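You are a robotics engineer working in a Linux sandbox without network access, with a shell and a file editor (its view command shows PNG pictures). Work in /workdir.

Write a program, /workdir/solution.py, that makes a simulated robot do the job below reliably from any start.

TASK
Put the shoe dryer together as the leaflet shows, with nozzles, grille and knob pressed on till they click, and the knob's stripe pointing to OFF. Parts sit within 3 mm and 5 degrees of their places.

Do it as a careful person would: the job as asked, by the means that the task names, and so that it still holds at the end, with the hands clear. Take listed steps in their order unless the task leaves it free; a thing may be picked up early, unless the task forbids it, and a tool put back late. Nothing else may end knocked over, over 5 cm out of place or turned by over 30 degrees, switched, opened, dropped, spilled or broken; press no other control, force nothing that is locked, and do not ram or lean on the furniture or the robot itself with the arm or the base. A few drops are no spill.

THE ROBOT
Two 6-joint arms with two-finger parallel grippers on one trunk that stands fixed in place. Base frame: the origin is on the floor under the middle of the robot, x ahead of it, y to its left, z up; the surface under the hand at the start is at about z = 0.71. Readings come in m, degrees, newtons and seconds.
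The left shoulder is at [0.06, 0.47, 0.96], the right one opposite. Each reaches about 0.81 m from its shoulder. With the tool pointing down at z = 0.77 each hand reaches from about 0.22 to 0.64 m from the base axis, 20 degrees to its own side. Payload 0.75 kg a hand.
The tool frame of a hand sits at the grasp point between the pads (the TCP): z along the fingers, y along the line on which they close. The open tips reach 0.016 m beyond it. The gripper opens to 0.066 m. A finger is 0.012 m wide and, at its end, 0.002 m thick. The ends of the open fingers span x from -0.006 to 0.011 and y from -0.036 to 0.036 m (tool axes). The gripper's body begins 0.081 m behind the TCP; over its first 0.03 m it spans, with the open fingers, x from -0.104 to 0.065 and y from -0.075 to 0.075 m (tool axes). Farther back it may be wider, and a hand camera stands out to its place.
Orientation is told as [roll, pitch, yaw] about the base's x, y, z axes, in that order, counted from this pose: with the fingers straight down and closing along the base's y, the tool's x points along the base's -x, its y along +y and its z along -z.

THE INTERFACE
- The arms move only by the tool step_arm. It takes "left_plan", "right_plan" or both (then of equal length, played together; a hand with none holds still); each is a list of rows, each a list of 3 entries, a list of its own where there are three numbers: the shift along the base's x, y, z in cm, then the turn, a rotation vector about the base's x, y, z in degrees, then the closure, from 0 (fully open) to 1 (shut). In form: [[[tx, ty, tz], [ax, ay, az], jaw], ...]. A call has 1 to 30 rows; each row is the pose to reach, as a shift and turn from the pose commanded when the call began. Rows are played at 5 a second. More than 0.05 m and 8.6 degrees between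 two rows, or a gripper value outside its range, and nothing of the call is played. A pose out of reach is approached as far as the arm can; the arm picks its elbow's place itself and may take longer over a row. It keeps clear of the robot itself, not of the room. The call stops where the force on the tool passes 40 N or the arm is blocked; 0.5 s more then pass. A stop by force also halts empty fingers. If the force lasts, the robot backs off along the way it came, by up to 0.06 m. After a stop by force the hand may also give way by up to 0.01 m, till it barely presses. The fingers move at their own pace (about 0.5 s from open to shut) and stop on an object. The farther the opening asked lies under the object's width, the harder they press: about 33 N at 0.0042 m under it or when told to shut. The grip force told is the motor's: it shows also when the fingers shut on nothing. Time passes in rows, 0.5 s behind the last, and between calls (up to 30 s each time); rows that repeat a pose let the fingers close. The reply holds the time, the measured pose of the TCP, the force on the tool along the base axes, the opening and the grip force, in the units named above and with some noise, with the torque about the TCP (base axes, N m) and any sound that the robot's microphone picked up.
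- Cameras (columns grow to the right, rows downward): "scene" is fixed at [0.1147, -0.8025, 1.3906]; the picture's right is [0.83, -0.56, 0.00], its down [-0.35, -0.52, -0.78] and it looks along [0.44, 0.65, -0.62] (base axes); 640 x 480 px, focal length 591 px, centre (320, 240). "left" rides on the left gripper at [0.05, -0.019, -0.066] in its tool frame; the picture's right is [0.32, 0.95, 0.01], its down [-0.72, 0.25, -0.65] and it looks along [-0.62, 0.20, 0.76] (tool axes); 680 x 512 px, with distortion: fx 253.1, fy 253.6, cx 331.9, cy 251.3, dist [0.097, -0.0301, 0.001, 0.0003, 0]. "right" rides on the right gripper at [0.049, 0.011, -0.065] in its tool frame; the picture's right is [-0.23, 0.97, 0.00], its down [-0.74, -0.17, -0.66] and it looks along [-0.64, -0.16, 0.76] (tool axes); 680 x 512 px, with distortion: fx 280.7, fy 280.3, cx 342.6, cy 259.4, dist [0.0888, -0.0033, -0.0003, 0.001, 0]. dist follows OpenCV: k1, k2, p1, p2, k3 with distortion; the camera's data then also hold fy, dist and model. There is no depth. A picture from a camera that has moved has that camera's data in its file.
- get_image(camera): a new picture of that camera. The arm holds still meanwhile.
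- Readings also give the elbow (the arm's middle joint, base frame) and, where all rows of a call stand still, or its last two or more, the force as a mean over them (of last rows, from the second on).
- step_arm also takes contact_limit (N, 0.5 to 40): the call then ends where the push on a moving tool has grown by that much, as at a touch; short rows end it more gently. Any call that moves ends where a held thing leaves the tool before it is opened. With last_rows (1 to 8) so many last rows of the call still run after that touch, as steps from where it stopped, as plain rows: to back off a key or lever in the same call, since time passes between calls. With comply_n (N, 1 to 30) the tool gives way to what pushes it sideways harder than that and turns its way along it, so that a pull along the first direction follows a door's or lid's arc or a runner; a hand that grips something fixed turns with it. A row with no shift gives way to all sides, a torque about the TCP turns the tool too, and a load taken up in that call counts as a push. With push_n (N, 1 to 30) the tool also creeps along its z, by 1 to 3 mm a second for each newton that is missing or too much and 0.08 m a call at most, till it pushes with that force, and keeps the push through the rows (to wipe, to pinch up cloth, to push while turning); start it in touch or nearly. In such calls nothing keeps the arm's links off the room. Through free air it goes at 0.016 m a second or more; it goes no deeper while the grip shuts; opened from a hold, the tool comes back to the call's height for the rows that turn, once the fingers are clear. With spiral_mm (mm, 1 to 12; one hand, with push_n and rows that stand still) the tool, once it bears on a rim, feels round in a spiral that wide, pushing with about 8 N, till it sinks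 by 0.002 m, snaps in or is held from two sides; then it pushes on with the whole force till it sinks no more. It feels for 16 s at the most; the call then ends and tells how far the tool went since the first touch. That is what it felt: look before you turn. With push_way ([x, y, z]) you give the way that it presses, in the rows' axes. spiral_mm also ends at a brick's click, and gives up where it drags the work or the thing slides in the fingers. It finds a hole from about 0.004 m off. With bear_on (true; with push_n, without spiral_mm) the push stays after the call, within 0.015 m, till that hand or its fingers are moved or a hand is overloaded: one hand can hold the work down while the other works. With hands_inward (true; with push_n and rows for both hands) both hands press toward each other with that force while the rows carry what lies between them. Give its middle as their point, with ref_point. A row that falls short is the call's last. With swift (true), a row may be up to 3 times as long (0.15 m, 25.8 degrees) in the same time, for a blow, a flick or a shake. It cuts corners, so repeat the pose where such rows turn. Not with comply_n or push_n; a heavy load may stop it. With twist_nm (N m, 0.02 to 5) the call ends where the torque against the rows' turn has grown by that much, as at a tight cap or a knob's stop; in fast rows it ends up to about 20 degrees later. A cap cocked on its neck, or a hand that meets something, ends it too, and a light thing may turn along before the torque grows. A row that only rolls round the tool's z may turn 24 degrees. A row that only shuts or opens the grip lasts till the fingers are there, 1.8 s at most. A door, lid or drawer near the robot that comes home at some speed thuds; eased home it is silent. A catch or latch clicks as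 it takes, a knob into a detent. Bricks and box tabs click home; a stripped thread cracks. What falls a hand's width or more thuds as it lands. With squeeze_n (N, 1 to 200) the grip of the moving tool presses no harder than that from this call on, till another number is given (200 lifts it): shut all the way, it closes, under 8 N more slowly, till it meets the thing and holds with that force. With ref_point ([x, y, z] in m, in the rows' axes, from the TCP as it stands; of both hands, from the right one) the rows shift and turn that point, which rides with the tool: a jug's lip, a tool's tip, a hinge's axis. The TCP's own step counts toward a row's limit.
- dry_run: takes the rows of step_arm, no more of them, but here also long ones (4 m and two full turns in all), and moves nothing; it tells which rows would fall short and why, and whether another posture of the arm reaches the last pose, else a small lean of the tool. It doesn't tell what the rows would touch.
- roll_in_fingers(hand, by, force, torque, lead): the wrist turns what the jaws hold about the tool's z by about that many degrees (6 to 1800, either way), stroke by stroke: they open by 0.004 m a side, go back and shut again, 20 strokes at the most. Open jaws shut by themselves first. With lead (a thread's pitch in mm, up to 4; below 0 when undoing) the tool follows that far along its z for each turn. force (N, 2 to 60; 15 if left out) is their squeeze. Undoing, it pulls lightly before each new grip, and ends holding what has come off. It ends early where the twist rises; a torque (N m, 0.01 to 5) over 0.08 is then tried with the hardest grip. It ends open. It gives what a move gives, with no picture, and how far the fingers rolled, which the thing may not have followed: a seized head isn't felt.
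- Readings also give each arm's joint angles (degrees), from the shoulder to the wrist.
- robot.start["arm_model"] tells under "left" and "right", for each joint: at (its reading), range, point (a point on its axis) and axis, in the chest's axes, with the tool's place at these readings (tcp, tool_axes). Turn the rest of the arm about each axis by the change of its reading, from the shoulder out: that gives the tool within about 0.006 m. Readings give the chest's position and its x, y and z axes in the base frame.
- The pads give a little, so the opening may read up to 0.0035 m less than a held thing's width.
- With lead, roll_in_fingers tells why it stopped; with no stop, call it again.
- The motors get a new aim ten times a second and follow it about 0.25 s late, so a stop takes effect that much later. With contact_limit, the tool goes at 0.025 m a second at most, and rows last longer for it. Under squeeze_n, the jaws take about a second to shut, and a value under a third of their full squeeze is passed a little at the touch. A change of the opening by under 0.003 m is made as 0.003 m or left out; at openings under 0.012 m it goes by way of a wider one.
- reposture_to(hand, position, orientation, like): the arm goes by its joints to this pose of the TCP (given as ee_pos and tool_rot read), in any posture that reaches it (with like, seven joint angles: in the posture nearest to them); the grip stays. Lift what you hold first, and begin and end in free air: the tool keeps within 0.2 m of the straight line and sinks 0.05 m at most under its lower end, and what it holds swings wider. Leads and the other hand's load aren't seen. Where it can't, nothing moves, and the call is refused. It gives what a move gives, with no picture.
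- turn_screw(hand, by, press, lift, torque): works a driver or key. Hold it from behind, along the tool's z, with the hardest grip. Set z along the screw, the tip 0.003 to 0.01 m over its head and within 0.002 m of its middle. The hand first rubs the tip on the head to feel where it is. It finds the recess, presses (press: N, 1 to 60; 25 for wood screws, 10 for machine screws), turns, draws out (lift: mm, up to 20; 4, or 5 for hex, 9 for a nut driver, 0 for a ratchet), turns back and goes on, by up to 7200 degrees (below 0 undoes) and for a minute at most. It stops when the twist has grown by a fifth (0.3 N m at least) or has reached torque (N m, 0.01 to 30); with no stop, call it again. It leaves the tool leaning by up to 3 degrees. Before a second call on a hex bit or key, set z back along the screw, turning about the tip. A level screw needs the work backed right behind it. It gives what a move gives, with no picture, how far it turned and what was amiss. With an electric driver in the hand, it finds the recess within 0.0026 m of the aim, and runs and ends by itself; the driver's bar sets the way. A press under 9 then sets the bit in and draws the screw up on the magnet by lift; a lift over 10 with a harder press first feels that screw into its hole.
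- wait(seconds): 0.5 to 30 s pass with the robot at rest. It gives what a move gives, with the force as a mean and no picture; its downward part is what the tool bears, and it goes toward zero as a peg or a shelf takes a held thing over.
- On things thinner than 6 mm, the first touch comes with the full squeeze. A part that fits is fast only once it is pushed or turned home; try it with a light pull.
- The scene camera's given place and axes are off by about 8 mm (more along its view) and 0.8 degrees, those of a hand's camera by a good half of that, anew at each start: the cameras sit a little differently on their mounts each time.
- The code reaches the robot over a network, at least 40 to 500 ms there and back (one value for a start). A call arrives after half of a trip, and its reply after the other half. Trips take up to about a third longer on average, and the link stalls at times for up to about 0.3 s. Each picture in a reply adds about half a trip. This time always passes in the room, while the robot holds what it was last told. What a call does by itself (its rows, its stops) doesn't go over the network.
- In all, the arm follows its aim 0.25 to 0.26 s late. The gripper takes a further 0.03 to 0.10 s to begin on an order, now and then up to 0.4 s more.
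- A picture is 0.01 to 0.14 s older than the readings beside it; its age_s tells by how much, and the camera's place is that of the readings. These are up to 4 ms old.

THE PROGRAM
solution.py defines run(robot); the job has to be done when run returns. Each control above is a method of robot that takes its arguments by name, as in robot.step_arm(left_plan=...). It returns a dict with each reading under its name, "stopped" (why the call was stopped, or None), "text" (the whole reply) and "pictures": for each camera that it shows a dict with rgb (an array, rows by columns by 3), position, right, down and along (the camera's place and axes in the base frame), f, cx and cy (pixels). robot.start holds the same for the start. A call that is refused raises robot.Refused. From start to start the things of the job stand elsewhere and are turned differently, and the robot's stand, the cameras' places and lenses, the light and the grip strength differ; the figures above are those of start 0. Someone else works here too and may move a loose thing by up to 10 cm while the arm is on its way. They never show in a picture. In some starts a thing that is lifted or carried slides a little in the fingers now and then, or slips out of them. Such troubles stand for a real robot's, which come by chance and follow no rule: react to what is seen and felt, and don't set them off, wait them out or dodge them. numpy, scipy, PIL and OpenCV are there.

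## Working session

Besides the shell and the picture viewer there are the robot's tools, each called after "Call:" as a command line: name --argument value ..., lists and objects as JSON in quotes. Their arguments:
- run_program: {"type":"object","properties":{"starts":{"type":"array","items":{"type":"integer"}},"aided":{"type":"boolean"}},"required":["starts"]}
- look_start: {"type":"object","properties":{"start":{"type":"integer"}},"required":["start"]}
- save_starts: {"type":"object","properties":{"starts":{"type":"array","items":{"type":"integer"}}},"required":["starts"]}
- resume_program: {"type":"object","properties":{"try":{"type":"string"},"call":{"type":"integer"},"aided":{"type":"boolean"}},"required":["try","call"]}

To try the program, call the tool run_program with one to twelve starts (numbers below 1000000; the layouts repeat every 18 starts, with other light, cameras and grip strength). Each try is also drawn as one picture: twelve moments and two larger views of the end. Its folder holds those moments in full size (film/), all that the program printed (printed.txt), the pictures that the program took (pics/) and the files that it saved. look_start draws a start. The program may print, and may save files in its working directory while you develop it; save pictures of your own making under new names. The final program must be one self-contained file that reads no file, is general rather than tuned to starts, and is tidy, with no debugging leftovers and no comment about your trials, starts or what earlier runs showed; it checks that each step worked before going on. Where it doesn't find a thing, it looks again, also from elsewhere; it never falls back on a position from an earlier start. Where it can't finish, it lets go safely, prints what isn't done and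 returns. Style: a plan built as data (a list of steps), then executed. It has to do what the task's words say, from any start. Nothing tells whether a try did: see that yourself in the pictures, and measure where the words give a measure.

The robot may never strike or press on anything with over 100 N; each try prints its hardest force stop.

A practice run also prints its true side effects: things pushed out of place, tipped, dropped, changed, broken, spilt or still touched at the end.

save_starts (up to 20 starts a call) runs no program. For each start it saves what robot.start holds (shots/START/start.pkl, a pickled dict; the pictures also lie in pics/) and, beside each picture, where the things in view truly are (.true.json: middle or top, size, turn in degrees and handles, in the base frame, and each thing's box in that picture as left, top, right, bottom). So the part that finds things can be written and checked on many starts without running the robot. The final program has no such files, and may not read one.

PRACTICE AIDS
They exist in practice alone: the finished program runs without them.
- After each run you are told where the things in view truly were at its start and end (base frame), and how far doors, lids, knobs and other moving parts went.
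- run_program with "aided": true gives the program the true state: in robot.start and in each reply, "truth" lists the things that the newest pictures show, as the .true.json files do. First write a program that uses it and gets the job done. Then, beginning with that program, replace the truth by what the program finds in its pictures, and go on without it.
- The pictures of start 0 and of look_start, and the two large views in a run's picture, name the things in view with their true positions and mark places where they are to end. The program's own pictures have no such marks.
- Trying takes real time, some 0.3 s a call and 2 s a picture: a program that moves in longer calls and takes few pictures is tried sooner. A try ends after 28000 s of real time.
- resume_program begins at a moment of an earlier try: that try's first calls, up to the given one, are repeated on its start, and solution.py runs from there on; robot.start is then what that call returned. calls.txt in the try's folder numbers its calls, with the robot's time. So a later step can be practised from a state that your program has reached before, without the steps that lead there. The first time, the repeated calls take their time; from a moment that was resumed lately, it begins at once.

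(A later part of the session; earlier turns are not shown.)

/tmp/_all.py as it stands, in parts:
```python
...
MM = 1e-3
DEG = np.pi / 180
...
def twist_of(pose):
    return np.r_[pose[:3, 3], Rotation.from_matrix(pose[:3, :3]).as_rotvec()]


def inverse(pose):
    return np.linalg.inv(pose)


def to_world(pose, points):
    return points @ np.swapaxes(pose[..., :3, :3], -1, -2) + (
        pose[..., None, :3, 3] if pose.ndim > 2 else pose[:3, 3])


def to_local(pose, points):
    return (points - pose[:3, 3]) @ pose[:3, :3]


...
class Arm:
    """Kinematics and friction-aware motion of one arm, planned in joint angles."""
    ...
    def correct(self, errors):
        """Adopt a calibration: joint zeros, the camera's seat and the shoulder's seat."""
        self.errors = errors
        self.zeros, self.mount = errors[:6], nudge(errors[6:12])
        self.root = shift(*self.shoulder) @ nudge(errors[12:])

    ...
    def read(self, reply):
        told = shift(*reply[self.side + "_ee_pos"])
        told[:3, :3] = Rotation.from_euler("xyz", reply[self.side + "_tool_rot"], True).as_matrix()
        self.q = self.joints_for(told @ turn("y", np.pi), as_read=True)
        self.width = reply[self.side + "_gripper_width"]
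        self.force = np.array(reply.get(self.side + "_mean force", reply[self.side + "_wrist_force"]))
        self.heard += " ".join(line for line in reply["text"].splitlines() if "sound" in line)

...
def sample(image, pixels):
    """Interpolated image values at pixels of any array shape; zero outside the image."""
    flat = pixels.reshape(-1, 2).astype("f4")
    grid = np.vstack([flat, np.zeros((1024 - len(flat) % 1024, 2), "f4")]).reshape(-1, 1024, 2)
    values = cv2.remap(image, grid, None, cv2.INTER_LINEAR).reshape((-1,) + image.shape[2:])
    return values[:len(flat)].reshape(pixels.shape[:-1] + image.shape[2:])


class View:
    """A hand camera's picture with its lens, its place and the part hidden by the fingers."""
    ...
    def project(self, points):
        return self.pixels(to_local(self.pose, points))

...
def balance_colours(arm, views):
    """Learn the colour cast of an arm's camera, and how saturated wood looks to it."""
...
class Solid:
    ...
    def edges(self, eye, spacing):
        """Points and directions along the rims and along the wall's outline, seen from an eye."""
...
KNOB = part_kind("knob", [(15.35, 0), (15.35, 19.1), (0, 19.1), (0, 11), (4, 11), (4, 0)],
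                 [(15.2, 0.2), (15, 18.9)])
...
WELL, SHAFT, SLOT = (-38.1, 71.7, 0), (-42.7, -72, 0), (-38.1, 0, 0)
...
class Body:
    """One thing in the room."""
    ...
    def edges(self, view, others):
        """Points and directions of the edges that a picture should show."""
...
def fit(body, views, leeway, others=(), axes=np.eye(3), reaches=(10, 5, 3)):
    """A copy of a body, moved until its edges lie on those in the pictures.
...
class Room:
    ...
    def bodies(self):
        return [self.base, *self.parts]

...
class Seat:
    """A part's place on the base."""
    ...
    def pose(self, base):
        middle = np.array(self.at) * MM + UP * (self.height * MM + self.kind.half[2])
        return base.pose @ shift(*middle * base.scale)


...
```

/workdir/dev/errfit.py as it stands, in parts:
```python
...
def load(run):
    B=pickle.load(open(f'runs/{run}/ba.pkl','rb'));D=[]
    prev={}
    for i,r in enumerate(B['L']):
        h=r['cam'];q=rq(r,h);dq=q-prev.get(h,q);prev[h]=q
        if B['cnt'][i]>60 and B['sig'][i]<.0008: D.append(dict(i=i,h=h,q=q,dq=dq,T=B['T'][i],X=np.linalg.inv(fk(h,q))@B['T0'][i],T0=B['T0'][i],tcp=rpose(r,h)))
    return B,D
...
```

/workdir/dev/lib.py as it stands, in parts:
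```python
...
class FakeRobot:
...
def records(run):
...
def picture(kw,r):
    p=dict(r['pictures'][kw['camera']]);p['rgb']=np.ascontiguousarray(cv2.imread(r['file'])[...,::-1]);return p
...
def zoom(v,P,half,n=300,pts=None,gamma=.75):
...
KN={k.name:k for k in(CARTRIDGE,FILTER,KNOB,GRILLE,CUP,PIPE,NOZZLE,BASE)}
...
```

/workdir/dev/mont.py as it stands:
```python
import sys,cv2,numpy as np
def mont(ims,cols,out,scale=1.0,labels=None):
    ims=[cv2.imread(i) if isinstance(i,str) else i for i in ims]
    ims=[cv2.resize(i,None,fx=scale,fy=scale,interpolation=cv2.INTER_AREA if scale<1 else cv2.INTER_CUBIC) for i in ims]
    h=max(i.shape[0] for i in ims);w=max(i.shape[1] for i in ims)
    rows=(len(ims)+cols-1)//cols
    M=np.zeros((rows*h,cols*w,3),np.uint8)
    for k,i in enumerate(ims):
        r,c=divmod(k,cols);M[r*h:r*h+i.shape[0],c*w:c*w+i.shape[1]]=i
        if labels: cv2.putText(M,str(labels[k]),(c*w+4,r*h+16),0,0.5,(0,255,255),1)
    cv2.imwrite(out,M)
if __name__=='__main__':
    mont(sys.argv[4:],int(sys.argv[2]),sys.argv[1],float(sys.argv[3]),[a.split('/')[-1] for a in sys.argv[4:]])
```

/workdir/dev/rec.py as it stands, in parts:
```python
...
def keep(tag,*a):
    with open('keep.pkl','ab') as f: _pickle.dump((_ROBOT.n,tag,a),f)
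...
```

```bash
cd /workdir && for s in 17 1 9; do awk '/====/{k=$3" "$4" "$5" "$7; r=($NF=="relay")} /settle/{l=$0} / down /{if(!r && k !~ /knob|filter|grille/){split(l,a,"]"); split($0,b,"]"); print k,"|",a[1],"]",b[1],"]"}}' runs/010_start$s/log.txt; done; awk '$1>=398 && $1<=406' runs/010_start1/log.txt | cut -c1-150;  awk '$1>=85 && $1<=100' runs/010_start9/log.txt | grep -v settle| cut -c1-150
```

```text
cartridge right lean cost | 94 settle [-1.00 -1.02 -0.54 ] 95 down [ 0.65 -0.07  6.86 ]
drip cup left 25.00 | 233 settle [ 0.64 -0.22  0.39 ] 234 down [-0.01 -0.09  1.45 ]
drip cup right 20.00 | 268 settle [-0.91  1.12  0.74 ] 269 down [ 2.32  4.64 25.90 ]
drip cup right 20.00 | 328 settle [ 2.98  1.88 10.90 ] 329 down [ 8.41 10.39 32.01 ]
drip cup right 10.00 | 361 settle [-0.60  0.07 -0.57 ] 362 down [-0.66 -0.95  1.31 ]
pipe left lean cost | 394 settle [-0.67 -0.30 -1.16 ] 395 down [-0.52  0.35  1.62 ]
pipe right lean cost | 426 settle [-0.93  0.40 -1.72 ] 427 down [ 0.64  1.28 -0.08 ]
pipe left lean cost | 457 settle [0.41 0.19 0.90 ] 458 down [-0.20 -0.02  1.47 ]
pipe right lean cost | 485 settle [-0.01 -0.93 -0.42 ] 486 down [-0.07 -0.22  1.35 ]
nozzle left lean cost | 516 settle [ 0.14 -0.16 -0.57 ] 517 down [ 1.77 -1.59 10.27 ]
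nozzle right lean cost | 552 settle [-0.09  0.54 -0.75 ] 553 down [0.03 0.86 8.84 ]
nozzle right lean cost | 585 settle [-0.50 -0.42 -0.03 ] 586 down [ 2.28  3.04 14.45 ]
nozzle left lean cost | 622 settle [-0.20  0.21  0.07 ] 623 down [ 2.19 -1.30  7.00 ]
cartridge right lean cost | 87 settle [ 0.66 -0.36  0.41 ] 88 down [ 0.55  0.83 10.43 ]
drip cup right 25.00 | 214 settle [-0.57 -0.39 -0.47 ] 215 down [ 0.12 -0.48  0.35 ]
drip cup left 20.00 | 242 settle [-0.48 -0.34 -0.54 ] 243 down [-0.16 -0.57  0.45 ]
drip cup right 10.00 | 272 settle [0.67 0.23 0.94 ] 273 down [ 3.54  5.34 19.77 ]
drip cup left 10.00 | 304 settle [-0.30 -0.04  0.06 ] 305 down [0.01 0.10 1.34 ]
pipe right lean cost | 337 settle [-0.61 -0.36 -1.63 ] 338 down [0.30 1.02 0.41 ]
pipe left lean cost | 367 settle [0.57 0.02 0.13 ] 368 down [-0.32 -0.23  1.12 ]
pipe right lean cost | 399 settle [ 0.50  0.20 -0.79 ] 400 down [11.36  9.27 24.78 ]
pipe left lean cost | 429 settle [ 0.15  0.24 -0.04 ] 430 down [ 0.49 -0.84  3.12 ]
nozzle right lean cost | 468 settle [-0.15 -0.75 -1.46 ] 469 down [1.27 0.87 8.84 ]
nozzle right lean cost | 505 settle [ 0.23 -0.01 -0.26 ] 506 down [1.58 0.80 8.21 ]
nozzle left lean cost | 570 settle [0.17 0.00 0.06 ] 571 down [ 0.97 -2.00  7.64 ]
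nozzle right lean cost | 603 settle [-0.32 -0.59 -0.52 ] 604 down [-0.27 -0.38 -0.22 ]
cartridge right lean cost | 91 settle [-0.10 -0.50 -0.34 ] 92 down [ 1.33  4.33 13.74 ]
drip cup right 35.00 | 219 settle [-0.23 -0.11 -0.20 ] 220 down [-0.30 -0.44  0.76 ]
drip cup right 25.00 | 251 settle [1.13 1.57 2.60 ] 252 down [ 6.88  6.55 26.83 ]
drip cup right 25.00 | 306 settle [2.27 0.11 3.90 ] 307 down [10.06  5.30 35.66 ]
drip cup left 10.00 | 334 settle [-0.26  0.41  0.09 ] 335 down [-0.62  0.72  0.66 ]
pipe right lean cost | 367 settle [-1.47 -1.99 -2.35 ] 368 down [-0.58 -0.59  0.93 ]
pipe right lean cost | 405 settle [-1.73 -2.11 -1.64 ] 406 down [ 0.35 -1.25  0.35 ]
pipe left lean cost | 435 settle [-0.41  0.23 -0.34 ] 436 down [ 0.55 -0.68  2.58 ]
pipe left lean cost | 462 settle [-0.03  0.31 -1.14 ] 463 down [ 0.79 -0.69  0.87 ]
nozzle left lean cost | 501 settle [-0.34  0.70 -1.61 ] 502 down [ 1.10 -0.66  7.73 ]
nozzle right lean cost | 539 settle [0.00 0.51 1.13 ] 540 down [ 0.92  0.38 11.01 ]
nozzle right lean cost | 577 settle [-1.12 -1.18 -1.98 ] 578 down [1.04 1.62 9.76 ]
nozzle right lean cost | 643 settle [ 1.20  4.32 24.96 ] 644 down [ 4.76  8.38 42.77 ]
398 settle [-0.14 -0.45 -1.89] 0.44 [ 0.05  0.01  0.35 -0.12 -0.33 -0.34]
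399 settle [ 0.50  0.20 -0.79] 0.14 [ 0.04  0.05  0.08 -0.13 -0.21  0.05]
400 down [11.36  9.27 24.78] [ 2.14 -2.64  0.00] F [ 9.40  7.60 20.20] w 25.10 []
401 press 4 [11.36  9.27 24.78] [ 2.14 -2.64  0.00] F [ 4.42  3.53 19.95] w 25.10 []
402 press 8 [11.36  9.27 24.78] [ 2.14 -2.64  0.00] F [10.96  8.78 25.74] w 25.10 []
403 relax [11.25  9.28 24.88] [ 2.14 -2.63  0.10] F [-2.70 -1.50 14.20] w 25.10 []
404 inhand [18.35 -0.22 44.59] [ 5.91 -0.11 -1.54] [-0.14 12.84  0.09] 0.34 124 25.10
405 open [ 0.38  1.32 -0.29] [ 0.39 -0.20  0.12] F [0.44 0.76 4.85] w 37.10 ['heard: thud']
85 inhand [-3.39 -0.06 16.37] [ 0.53 -0.06 -1.29] [ 0.02 -0.10 -0.12] 0.61 44 14.40
85 route (np.float64(0.0), 2) (np.float64(0.0), 2)
88 inhand [-3.42 -0.04 16.75] [-0.03  0.02  0.38] [0.21 0.02 0.39] 0.66 44 14.40
88 basefit [0.06 0.27 0.19] 0.74 289
92 down [ 1.33  4.33 13.74] [ 0.94 -0.15 -0.38] F [-8.40 -9.10 11.60] w 14.40 []
93 press 4 [ 1.17  5.71 13.61] [ 1.24 -0.12 -0.08] F [-7.40 -6.88 13.68] w 14.40 []
94 press 8 [ 1.22  6.03 13.57] [ 1.57 -0.32 -0.18] F [ 0.14  0.38 17.51] w 14.40 []
95 relax [ 1.18  6.06 13.54] [ 1.46 -0.25 -0.21] F [-5.10 -5.20 12.90] w 14.40 []
96 inhand [-3.42  0.08 16.74] [-0.00  0.12 -0.01] [ 0.20 -0.08  0.45] 0.52 41 14.40
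97 open [ 1.36  5.62 13.10] [ 1.25 -0.20 -0.35] F [-2.74 -2.51  0.61] w 26.40 []
100 route (np.float64(0.0), 1) (np.float64(0.0), 1)
```

```bash
cd /workdir && cat >> dev/lib.py <<'E'
def kept(run):
    out=[]
    with open(f'/workdir/runs/{run}/keep.pkl','rb') as f:
        while True:
            try: out.append(pickle.load(f))
            except Exception: break
    return out
class Run:
    """views by call number, with the run's own calibration"""
    def __init__(s,run):
        s.R=records(run);s.K=kept(run);s.arms={h:Arm(FakeRobot(s.R[0][2]),h) for h in('left','right')}
        E,Bs=[k for k in s.K if k[1]=='room'][0][2][:2]
        for a,e in zip(s.arms.values(),E): a.correct(e)
        s.bodies=[Body(KN[k],p,sc) for k,p,sc in Bs];s.base=s.bodies[0]
        s.pics=[i for i,(n,kw,r) in enumerate(s.R) if n=='get_image']
        V=[s.view(i) for i in s.pics[:26]]
        for a in s.arms.values(): balance_colours(a,V)
    def view(s,i):
        j=i
        while not(isinstance(s.R[j][2],dict) and 'time_s' in s.R[j][2]): j-=1
        n,kw,r=s.R[i];a=s.arms[kw['camera']];a.read(s.R[j][2]);v=View(a,picture(kw,r));v.call=i;return v
    def views(s,a,b): return [s.view(i) for i in s.pics if a<=i<=b]
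E
cat > /tmp/v.py <<'E'
import sys;sys.path.insert(0,'dev')
from lib import *
r=Run('010_start17');P=to_world(r.base.pose,np.array(SLOT)*MM+[0,0,.012])
ims=[zoom(v,P,.035,300) for v in r.views(60,73)[:3]+r.views(99,108)]
Pk=to_world(r.base.pose,np.array(SHAFT)*MM+[0,0,.012])
ims+=[zoom(v,Pk,.045,300) for v in r.views(167,175)]
mont(ims,4,'view/a.png')
E
python /tmp/v.py
```

```text
(no output)
```

View /workdir/view/a.png

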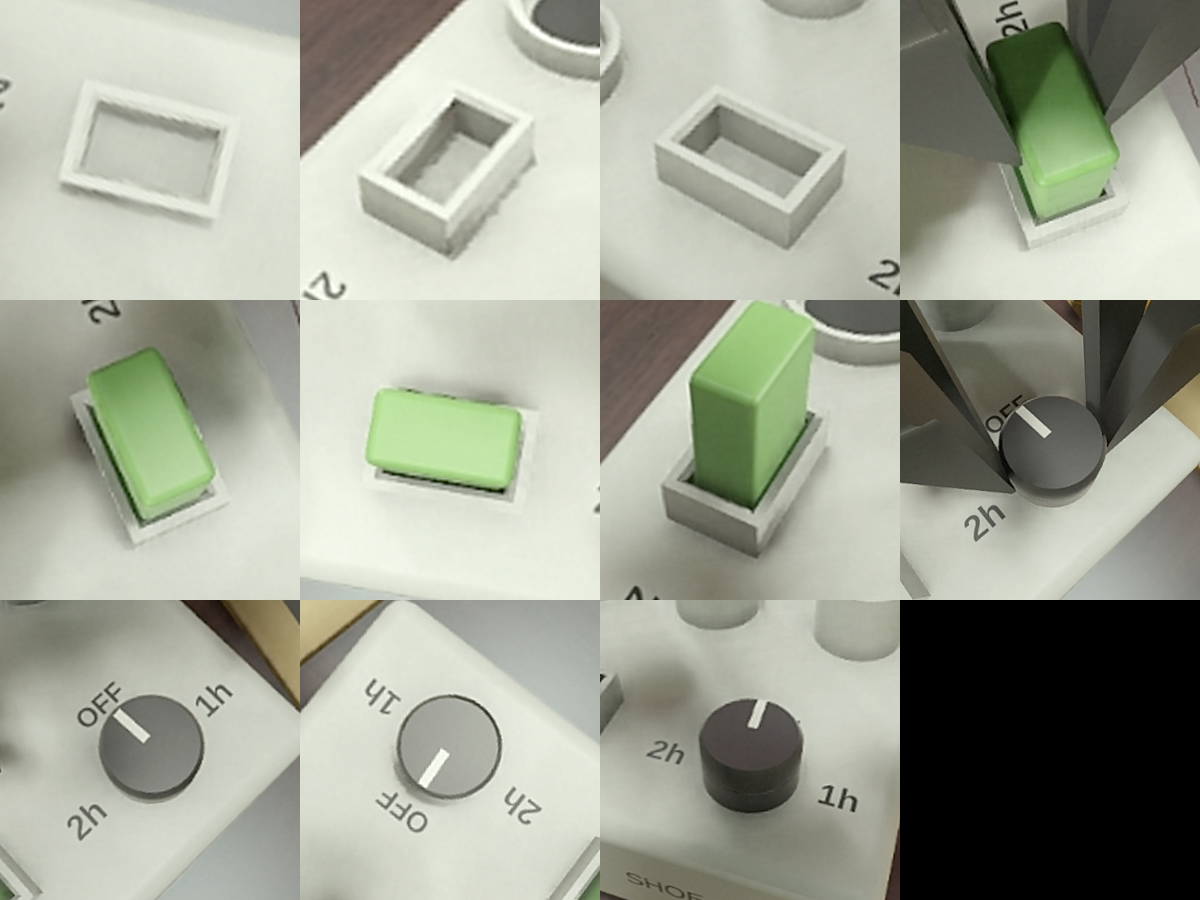

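```bash
cd /workdir && cat > /tmp/v.py <<'E'
import sys;sys.path.insert(0,'dev')
from lib import *
for run in('010_start17','010_start1','010_start9'):
    R=records(run);last={}
    for i,(n,kw,r) in enumerate(R):
        if n!='get_image': continue
        for t in r['truth']:
            if t['name'] in('shoe dryer','scent cartridge') or(t['name'] in('air filter','filter grille') and i>600):
                s=str({k:v for k,v in t.items() if k in('centre','tilt','foot_top_z','yaw')})
                if last.get(t['name'])!=s: print(i,t['name'],s)
                last[t['name']]=s
    print([(t['name'],t['foot_top_z']) for t in r['truth'] if t['name'] in('air pipe','drip cup','air nozzle')][:9])
E
python /tmp/v.py; awk '$1>=88 && $1<=93' runs/010_start1/log.txt | cut -c1-150
```

```text
6 shoe dryer {'centre': [0.466, -0.021, 0.752], 'yaw': -83.0, 'tilt': 0, 'foot_top_z': [0.711, 0.794]}
6 scent cartridge {'centre': [0.384, -0.192, 0.738], 'yaw': -157.0, 'tilt': 0, 'foot_top_z': [0.718, 0.757]}
85 scent cartridge {'centre': [0.385, -0.192, 0.779], 'yaw': -157.0, 'tilt': 1, 'foot_top_z': [0.76, 0.798]}
88 scent cartridge {'centre': [0.428, -0.025, 0.823], 'yaw': 97.0, 'tilt': 1, 'foot_top_z': [0.803, 0.842]}
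99 scent cartridge {'centre': [0.428, -0.024, 0.792], 'yaw': 97.0, 'tilt': 2, 'foot_top_z': [0.772, 0.811]}
205 shoe dryer {'centre': [0.466, -0.02, 0.752], 'yaw': -83.0, 'tilt': 0, 'foot_top_z': [0.711, 0.794]}
601 air filter {'centre': [0.419, 0.047, 0.776], 'yaw': -19.0, 'tilt': 0, 'foot_top_z': [0.767, 0.785]}
601 filter grille {'centre': [0.419, 0.047, 0.778], 'yaw': -85.0, 'tilt': 0, 'foot_top_z': [0.767, 0.789]}
[('drip cup', [0.767, 0.784]), ('air pipe', [0.767, 0.882]), ('drip cup', [0.711, 0.728]), ('air pipe', [0.767, 0.882]), ('drip cup', [0.76, 0.816]), ('air pipe', [0.767, 0.882]), ('drip cup', [0.767, 0.784]), ('air pipe', [0.767, 0.882]), ('air nozzle', [0.869, 0.915])]
6 shoe dryer {'centre': [0.47, 0.004, 0.746], 'yaw': -88.0, 'tilt': 0, 'foot_top_z': [0.705, 0.787]}
6 scent cartridge {'centre': [0.364, -0.29, 0.732], 'yaw': 120.0, 'tilt': 0, 'foot_top_z': [0.714, 0.751]}
82 scent cartridge {'centre': [0.365, -0.29, 0.773], 'yaw': 120.0, 'tilt': 0, 'foot_top_z': [0.754, 0.792]}
86 scent cartridge {'centre': [0.431, 0.005, 0.815], 'yaw': -88.0, 'tilt': 2, 'foot_top_z': [0.795, 0.834]}
92 scent cartridge {'centre': [0.433, 0.003, 0.784], 'yaw': -88.0, 'tilt': 2, 'foot_top_z': [0.765, 0.804]}
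602 air filter {'centre': [0.429, 0.073, 0.769], 'yaw': -49.0, 'tilt': 0, 'foot_top_z': [0.76, 0.778]}
602 filter grille {'centre': [0.43, 0.073, 0.771], 'yaw': -99.0, 'tilt': 0, 'foot_top_z': [0.76, 0.782]}
[('drip cup', [0.76, 0.777]), ('air pipe', [0.76, 0.874]), ('drip cup', [0.76, 0.777]), ('air pipe', [0.76, 0.874]), ('drip cup', [0.76, 0.777]), ('air pipe', [0.76, 0.874]), ('drip cup', [0.76, 0.777]), ('air pipe', [0.701, 0.736]), ('air nozzle', [0.86, 0.906])]
6 shoe dryer {'centre': [0.47, 0.063, 0.761], 'yaw': -84.0, 'tilt': 0, 'foot_top_z': [0.719, 0.803]}
6 scent cartridge {'centre': [0.387, -0.263, 0.746], 'yaw': -102.0, 'tilt': 0, 'foot_top_z': [0.727, 0.766]}
85 scent cartridge {'centre': [0.386, -0.263, 0.786], 'yaw': -102.0, 'tilt': 0, 'foot_top_z': [0.766, 0.805]}
88 scent cartridge {'centre': [0.43, 0.059, 0.825], 'yaw': -84.0, 'tilt': 1, 'foot_top_z': [0.805, 0.845]}
96 scent cartridge {'centre': [0.432, 0.065, 0.809], 'yaw': -85.0, 'tilt': 2, 'foot_top_z': [0.789, 0.828]}
100 scent cartridge {'centre': [0.431, 0.057, 0.798], 'yaw': -84.0, 'tilt': 61, 'foot_top_z': [0.776, 0.82]}
602 air filter {'centre': [0.423, 0.132, 0.785], 'yaw': 160.0, 'tilt': 0, 'foot_top_z': [0.776, 0.794]}
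602 filter grille {'centre': [0.424, 0.132, 0.787], 'yaw': -115.0, 'tilt': 0, 'foot_top_z': [0.776, 0.798]}
[('drip cup', [0.776, 0.793]), ('air pipe', [0.776, 0.893]), ('drip cup', [0.737, 0.754]), ('air pipe', [0.776, 0.893]), ('drip cup', [0.719, 0.737]), ('air pipe', [0.776, 0.893]), ('drip cup', [0.776, 0.793]), ('air pipe', [0.776, 0.893]), ('air nozzle', [0.879, 0.926])]
88 down [ 0.55  0.83 10.43] [0.25 0.08 0.11] F [-2.30 -3.80 14.80] w 14.00 []
89 press 4 [ 1.14  0.52 10.05] [ 0.54 -0.22  0.17] F [-2.90 -5.77 16.34] w 14.00 []
90 press 8 [1.17 0.39 9.85] [ 0.64 -0.13  0.08] F [ 2.60 -0.40 22.10] w 14.00 []
91 relax [ 0.33 -0.39  2.93] [0.35 0.28 0.05] F [ -9.80 -11.30   6.30] w 14.00 []
92 inhand [-0.12 -0.14 20.49] [-0.94 -0.19  0.26] [-0.04 -1.29 -0.07] 0.29 39 14.00
93 open [-1.12 -2.17 -4.10] [-0.23  0.70 -0.09] F [ -8.77 -10.63   2.00] w 26.00 []
```

```bash
cd /workdir && cat > /tmp/v.py <<'E'
import sys;sys.path.insert(0,'dev')
from lib import *
ims=[]
for run,a,b in(('010_start17',167,175),('010_start1',157,165),('010_start9',160,168)):
    r=Run(run);B=r.base;V=r.views(a,b)
    B=fit(B,V[1:],[2,2,.5,0,0,1,0])
    k=Body(KNOB,Seat(KNOB,SHAFT,.5,10).pose(B),B.scale)
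    k2=fit(k,V[1:],[1,1,2,0,0,10,3],[B])
    print(twist_of(inverse(k.pose)@k2.pose)*[1e3,1e3,1e3,57,57,57],k2.scale/k.scale,k2.match,[round(twist_of(inverse(k.pose)@fit(k2,[v],[1,1,0,0,0,10,0],[B]).pose)[5]/DEG,1) for v in V])
    ims+=[zoom(v,k2.centre,.022,320,k2.edges(v,[B])[0],.5) for v in V]
mont(ims,4,'view/a.png')
E
python /tmp/v.py
```

```text
[-0.06  0.20 -0.20  0.00  0.00  3.28] 0.9922842769275858 0.6580764297569853 [np.float64(1.8), np.float64(2.7), np.float64(2.7), np.float64(4.4)]
[-0.38  0.36 -0.01 -0.00  0.00 -1.63] 0.9823602069741112 0.5967937460153259 [np.float64(-3.7), np.float64(-3.0), np.float64(-0.1), np.float64(0.1)]
[-0.50  0.37 -0.04 -0.00  0.00 -0.09] 0.9770787967082151 0.5208252402247985 [np.float64(6.8), np.float64(3.3), np.float64(-2.3), np.float64(-2.2)]
```

View /workdir/view/a.png

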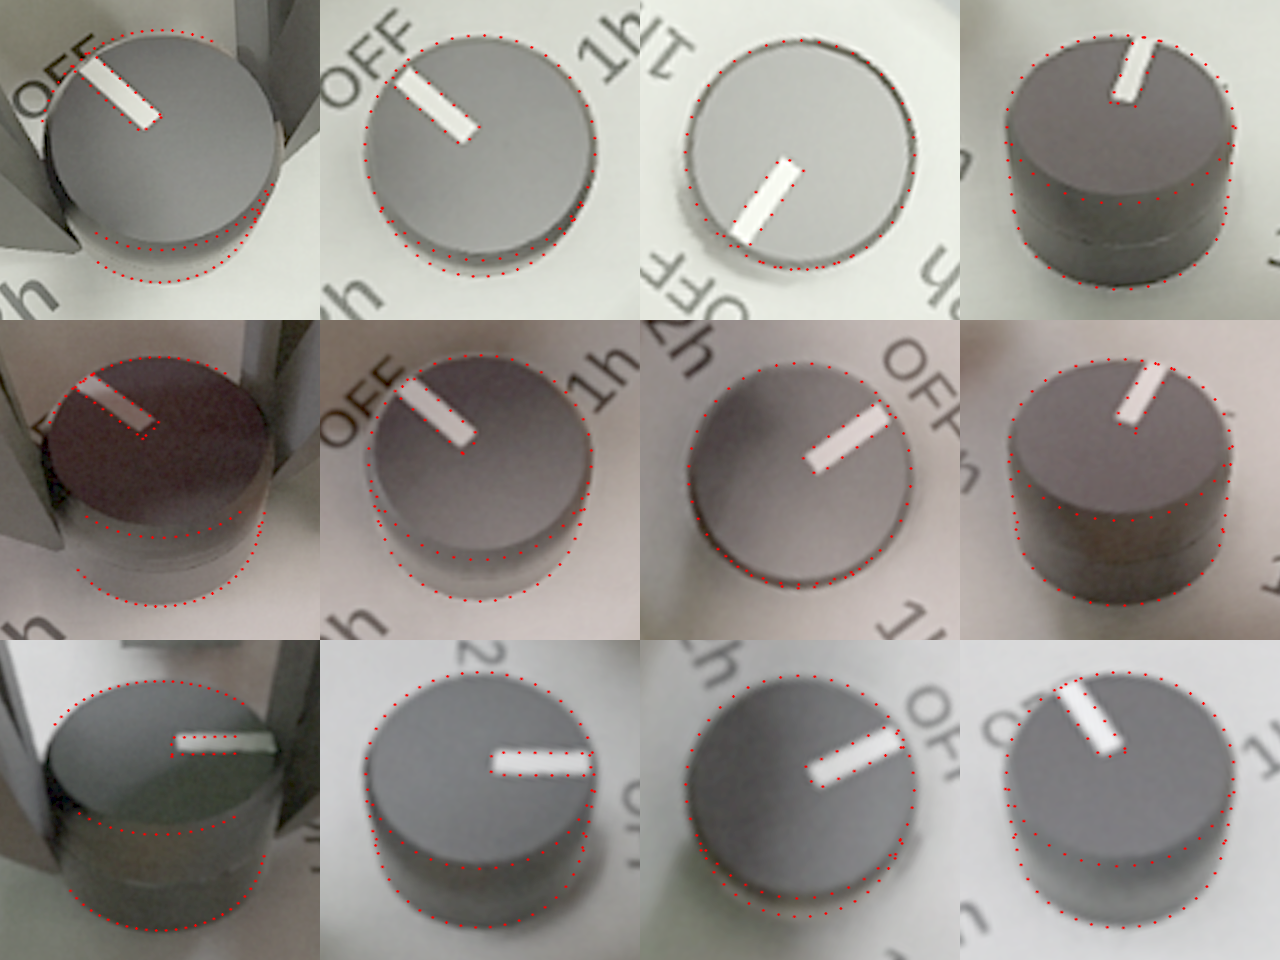

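```bash
cd /workdir && cat > /tmp/v.py <<'E'
import sys;sys.path.insert(0,'dev')
from lib import *
ims=[]
for run,a,b in(('010_start17',167,175),('010_start1',157,165),('010_start9',160,168)):
    r=Run(run);B=r.base;V=r.views(a,b)
    B=fit(B,V[1:],[2,2,.5,0,0,1,0])
    P=Seat(KNOB,SHAFT,.5,10).pose(B);rows=[]
    for v in V:
        x,y=np.mgrid[-18:18:.1,-18:18:.1]
        pts=np.stack([x,y,0*x+9.55],-1)*MM*B.scale
        im=sample(v.rgb.astype('f4'),v.project(to_world(P,pts))).mean(-1)
        e=to_local(P,v.eye)/B.scale-[0,0,.00955];par=e[:2]/e[2]
        m=(np.hypot(x,y)<13.3);lo=np.median(im[m&(x>2)&(abs(y)<5)&(abs(y)>3)]);hi=np.percentile(im[m&(x>2)&(abs(y)<3)],80)
        w=np.clip((im-lo)/(hi-lo)*2-.5,0,1)*(abs(y)<4)
        xs=(x[:,0]>4)&(x[:,0]<12);yc=(w*y).sum(1)[xs]/w.sum(1)[xs];c=np.polyfit(x[xs,0]-8,yc,1)
        wid=w.sum(1)[xs].mean()*.1;x0=6-w[(x[:,0]>-2)&(x[:,0]<6)].sum()*.01/wid
        print('ang %.1f y %.2f wid %.2f x0 %.2f'%(c[0]/DEG,c[1],wid,x0),par);rows.append((x0,c[1],*par))
        o=np.dstack([np.clip(im/hi,0,1)**.6*255]*3).astype('u1');cv2.circle(o,(180,180),143,(0,0,255));ims.append(o)
    R=np.array(rows);A=np.r_[np.c_[np.ones(4),np.zeros(4),-R[:,2]],np.c_[np.zeros(4),np.ones(4),-R[:,3]]];print(np.linalg.lstsq(A,np.r_[R[:,0],R[:,1]],rcond=None)[:2])
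mont(ims,4,'view/a.png',.7)
E
python /tmp/v.py
```

```text
ang 3.5 y 0.42 wid 2.85 x0 1.35 [-0.32  0.29]
ang 3.4 y 0.58 wid 2.93 x0 1.61 [-0.16  0.16]
ang 3.5 y 0.62 wid 2.90 x0 1.62 [ 0.07  0.06]
ang 3.7 y 0.91 wid 2.97 x0 2.26 [-0.86 -0.29]
(array([ 1.47,  0.67,  0.76]), array([ 0.19]))
ang -2.2 y -0.19 wid 2.99 x0 2.40 [-0.53  0.61]
ang -1.0 y -0.13 wid 3.10 x0 1.82 [-0.30  0.33]
ang -0.9 y 0.11 wid 2.98 x0 1.77 [-0.07 -0.09]
ang -0.9 y 0.46 wid 3.08 x0 2.23 [-0.87 -0.35]
(array([ 1.76,  0.15,  0.67]), array([ 0.14]))
ang -2.3 y 1.08 wid 3.00 x0 -0.26 [-0.03 -1.17]
ang -0.2 y 0.59 wid 3.22 x0 1.17 [ 0.00 -0.60]
ang -0.5 y 0.27 wid 3.19 x0 1.96 [-0.11 -0.20]
ang -0.2 y 0.08 wid 3.26 x0 1.96 [-0.53  0.33]
(array([ 1.06,  0.13,  0.91]), array([ 2.72]))
```

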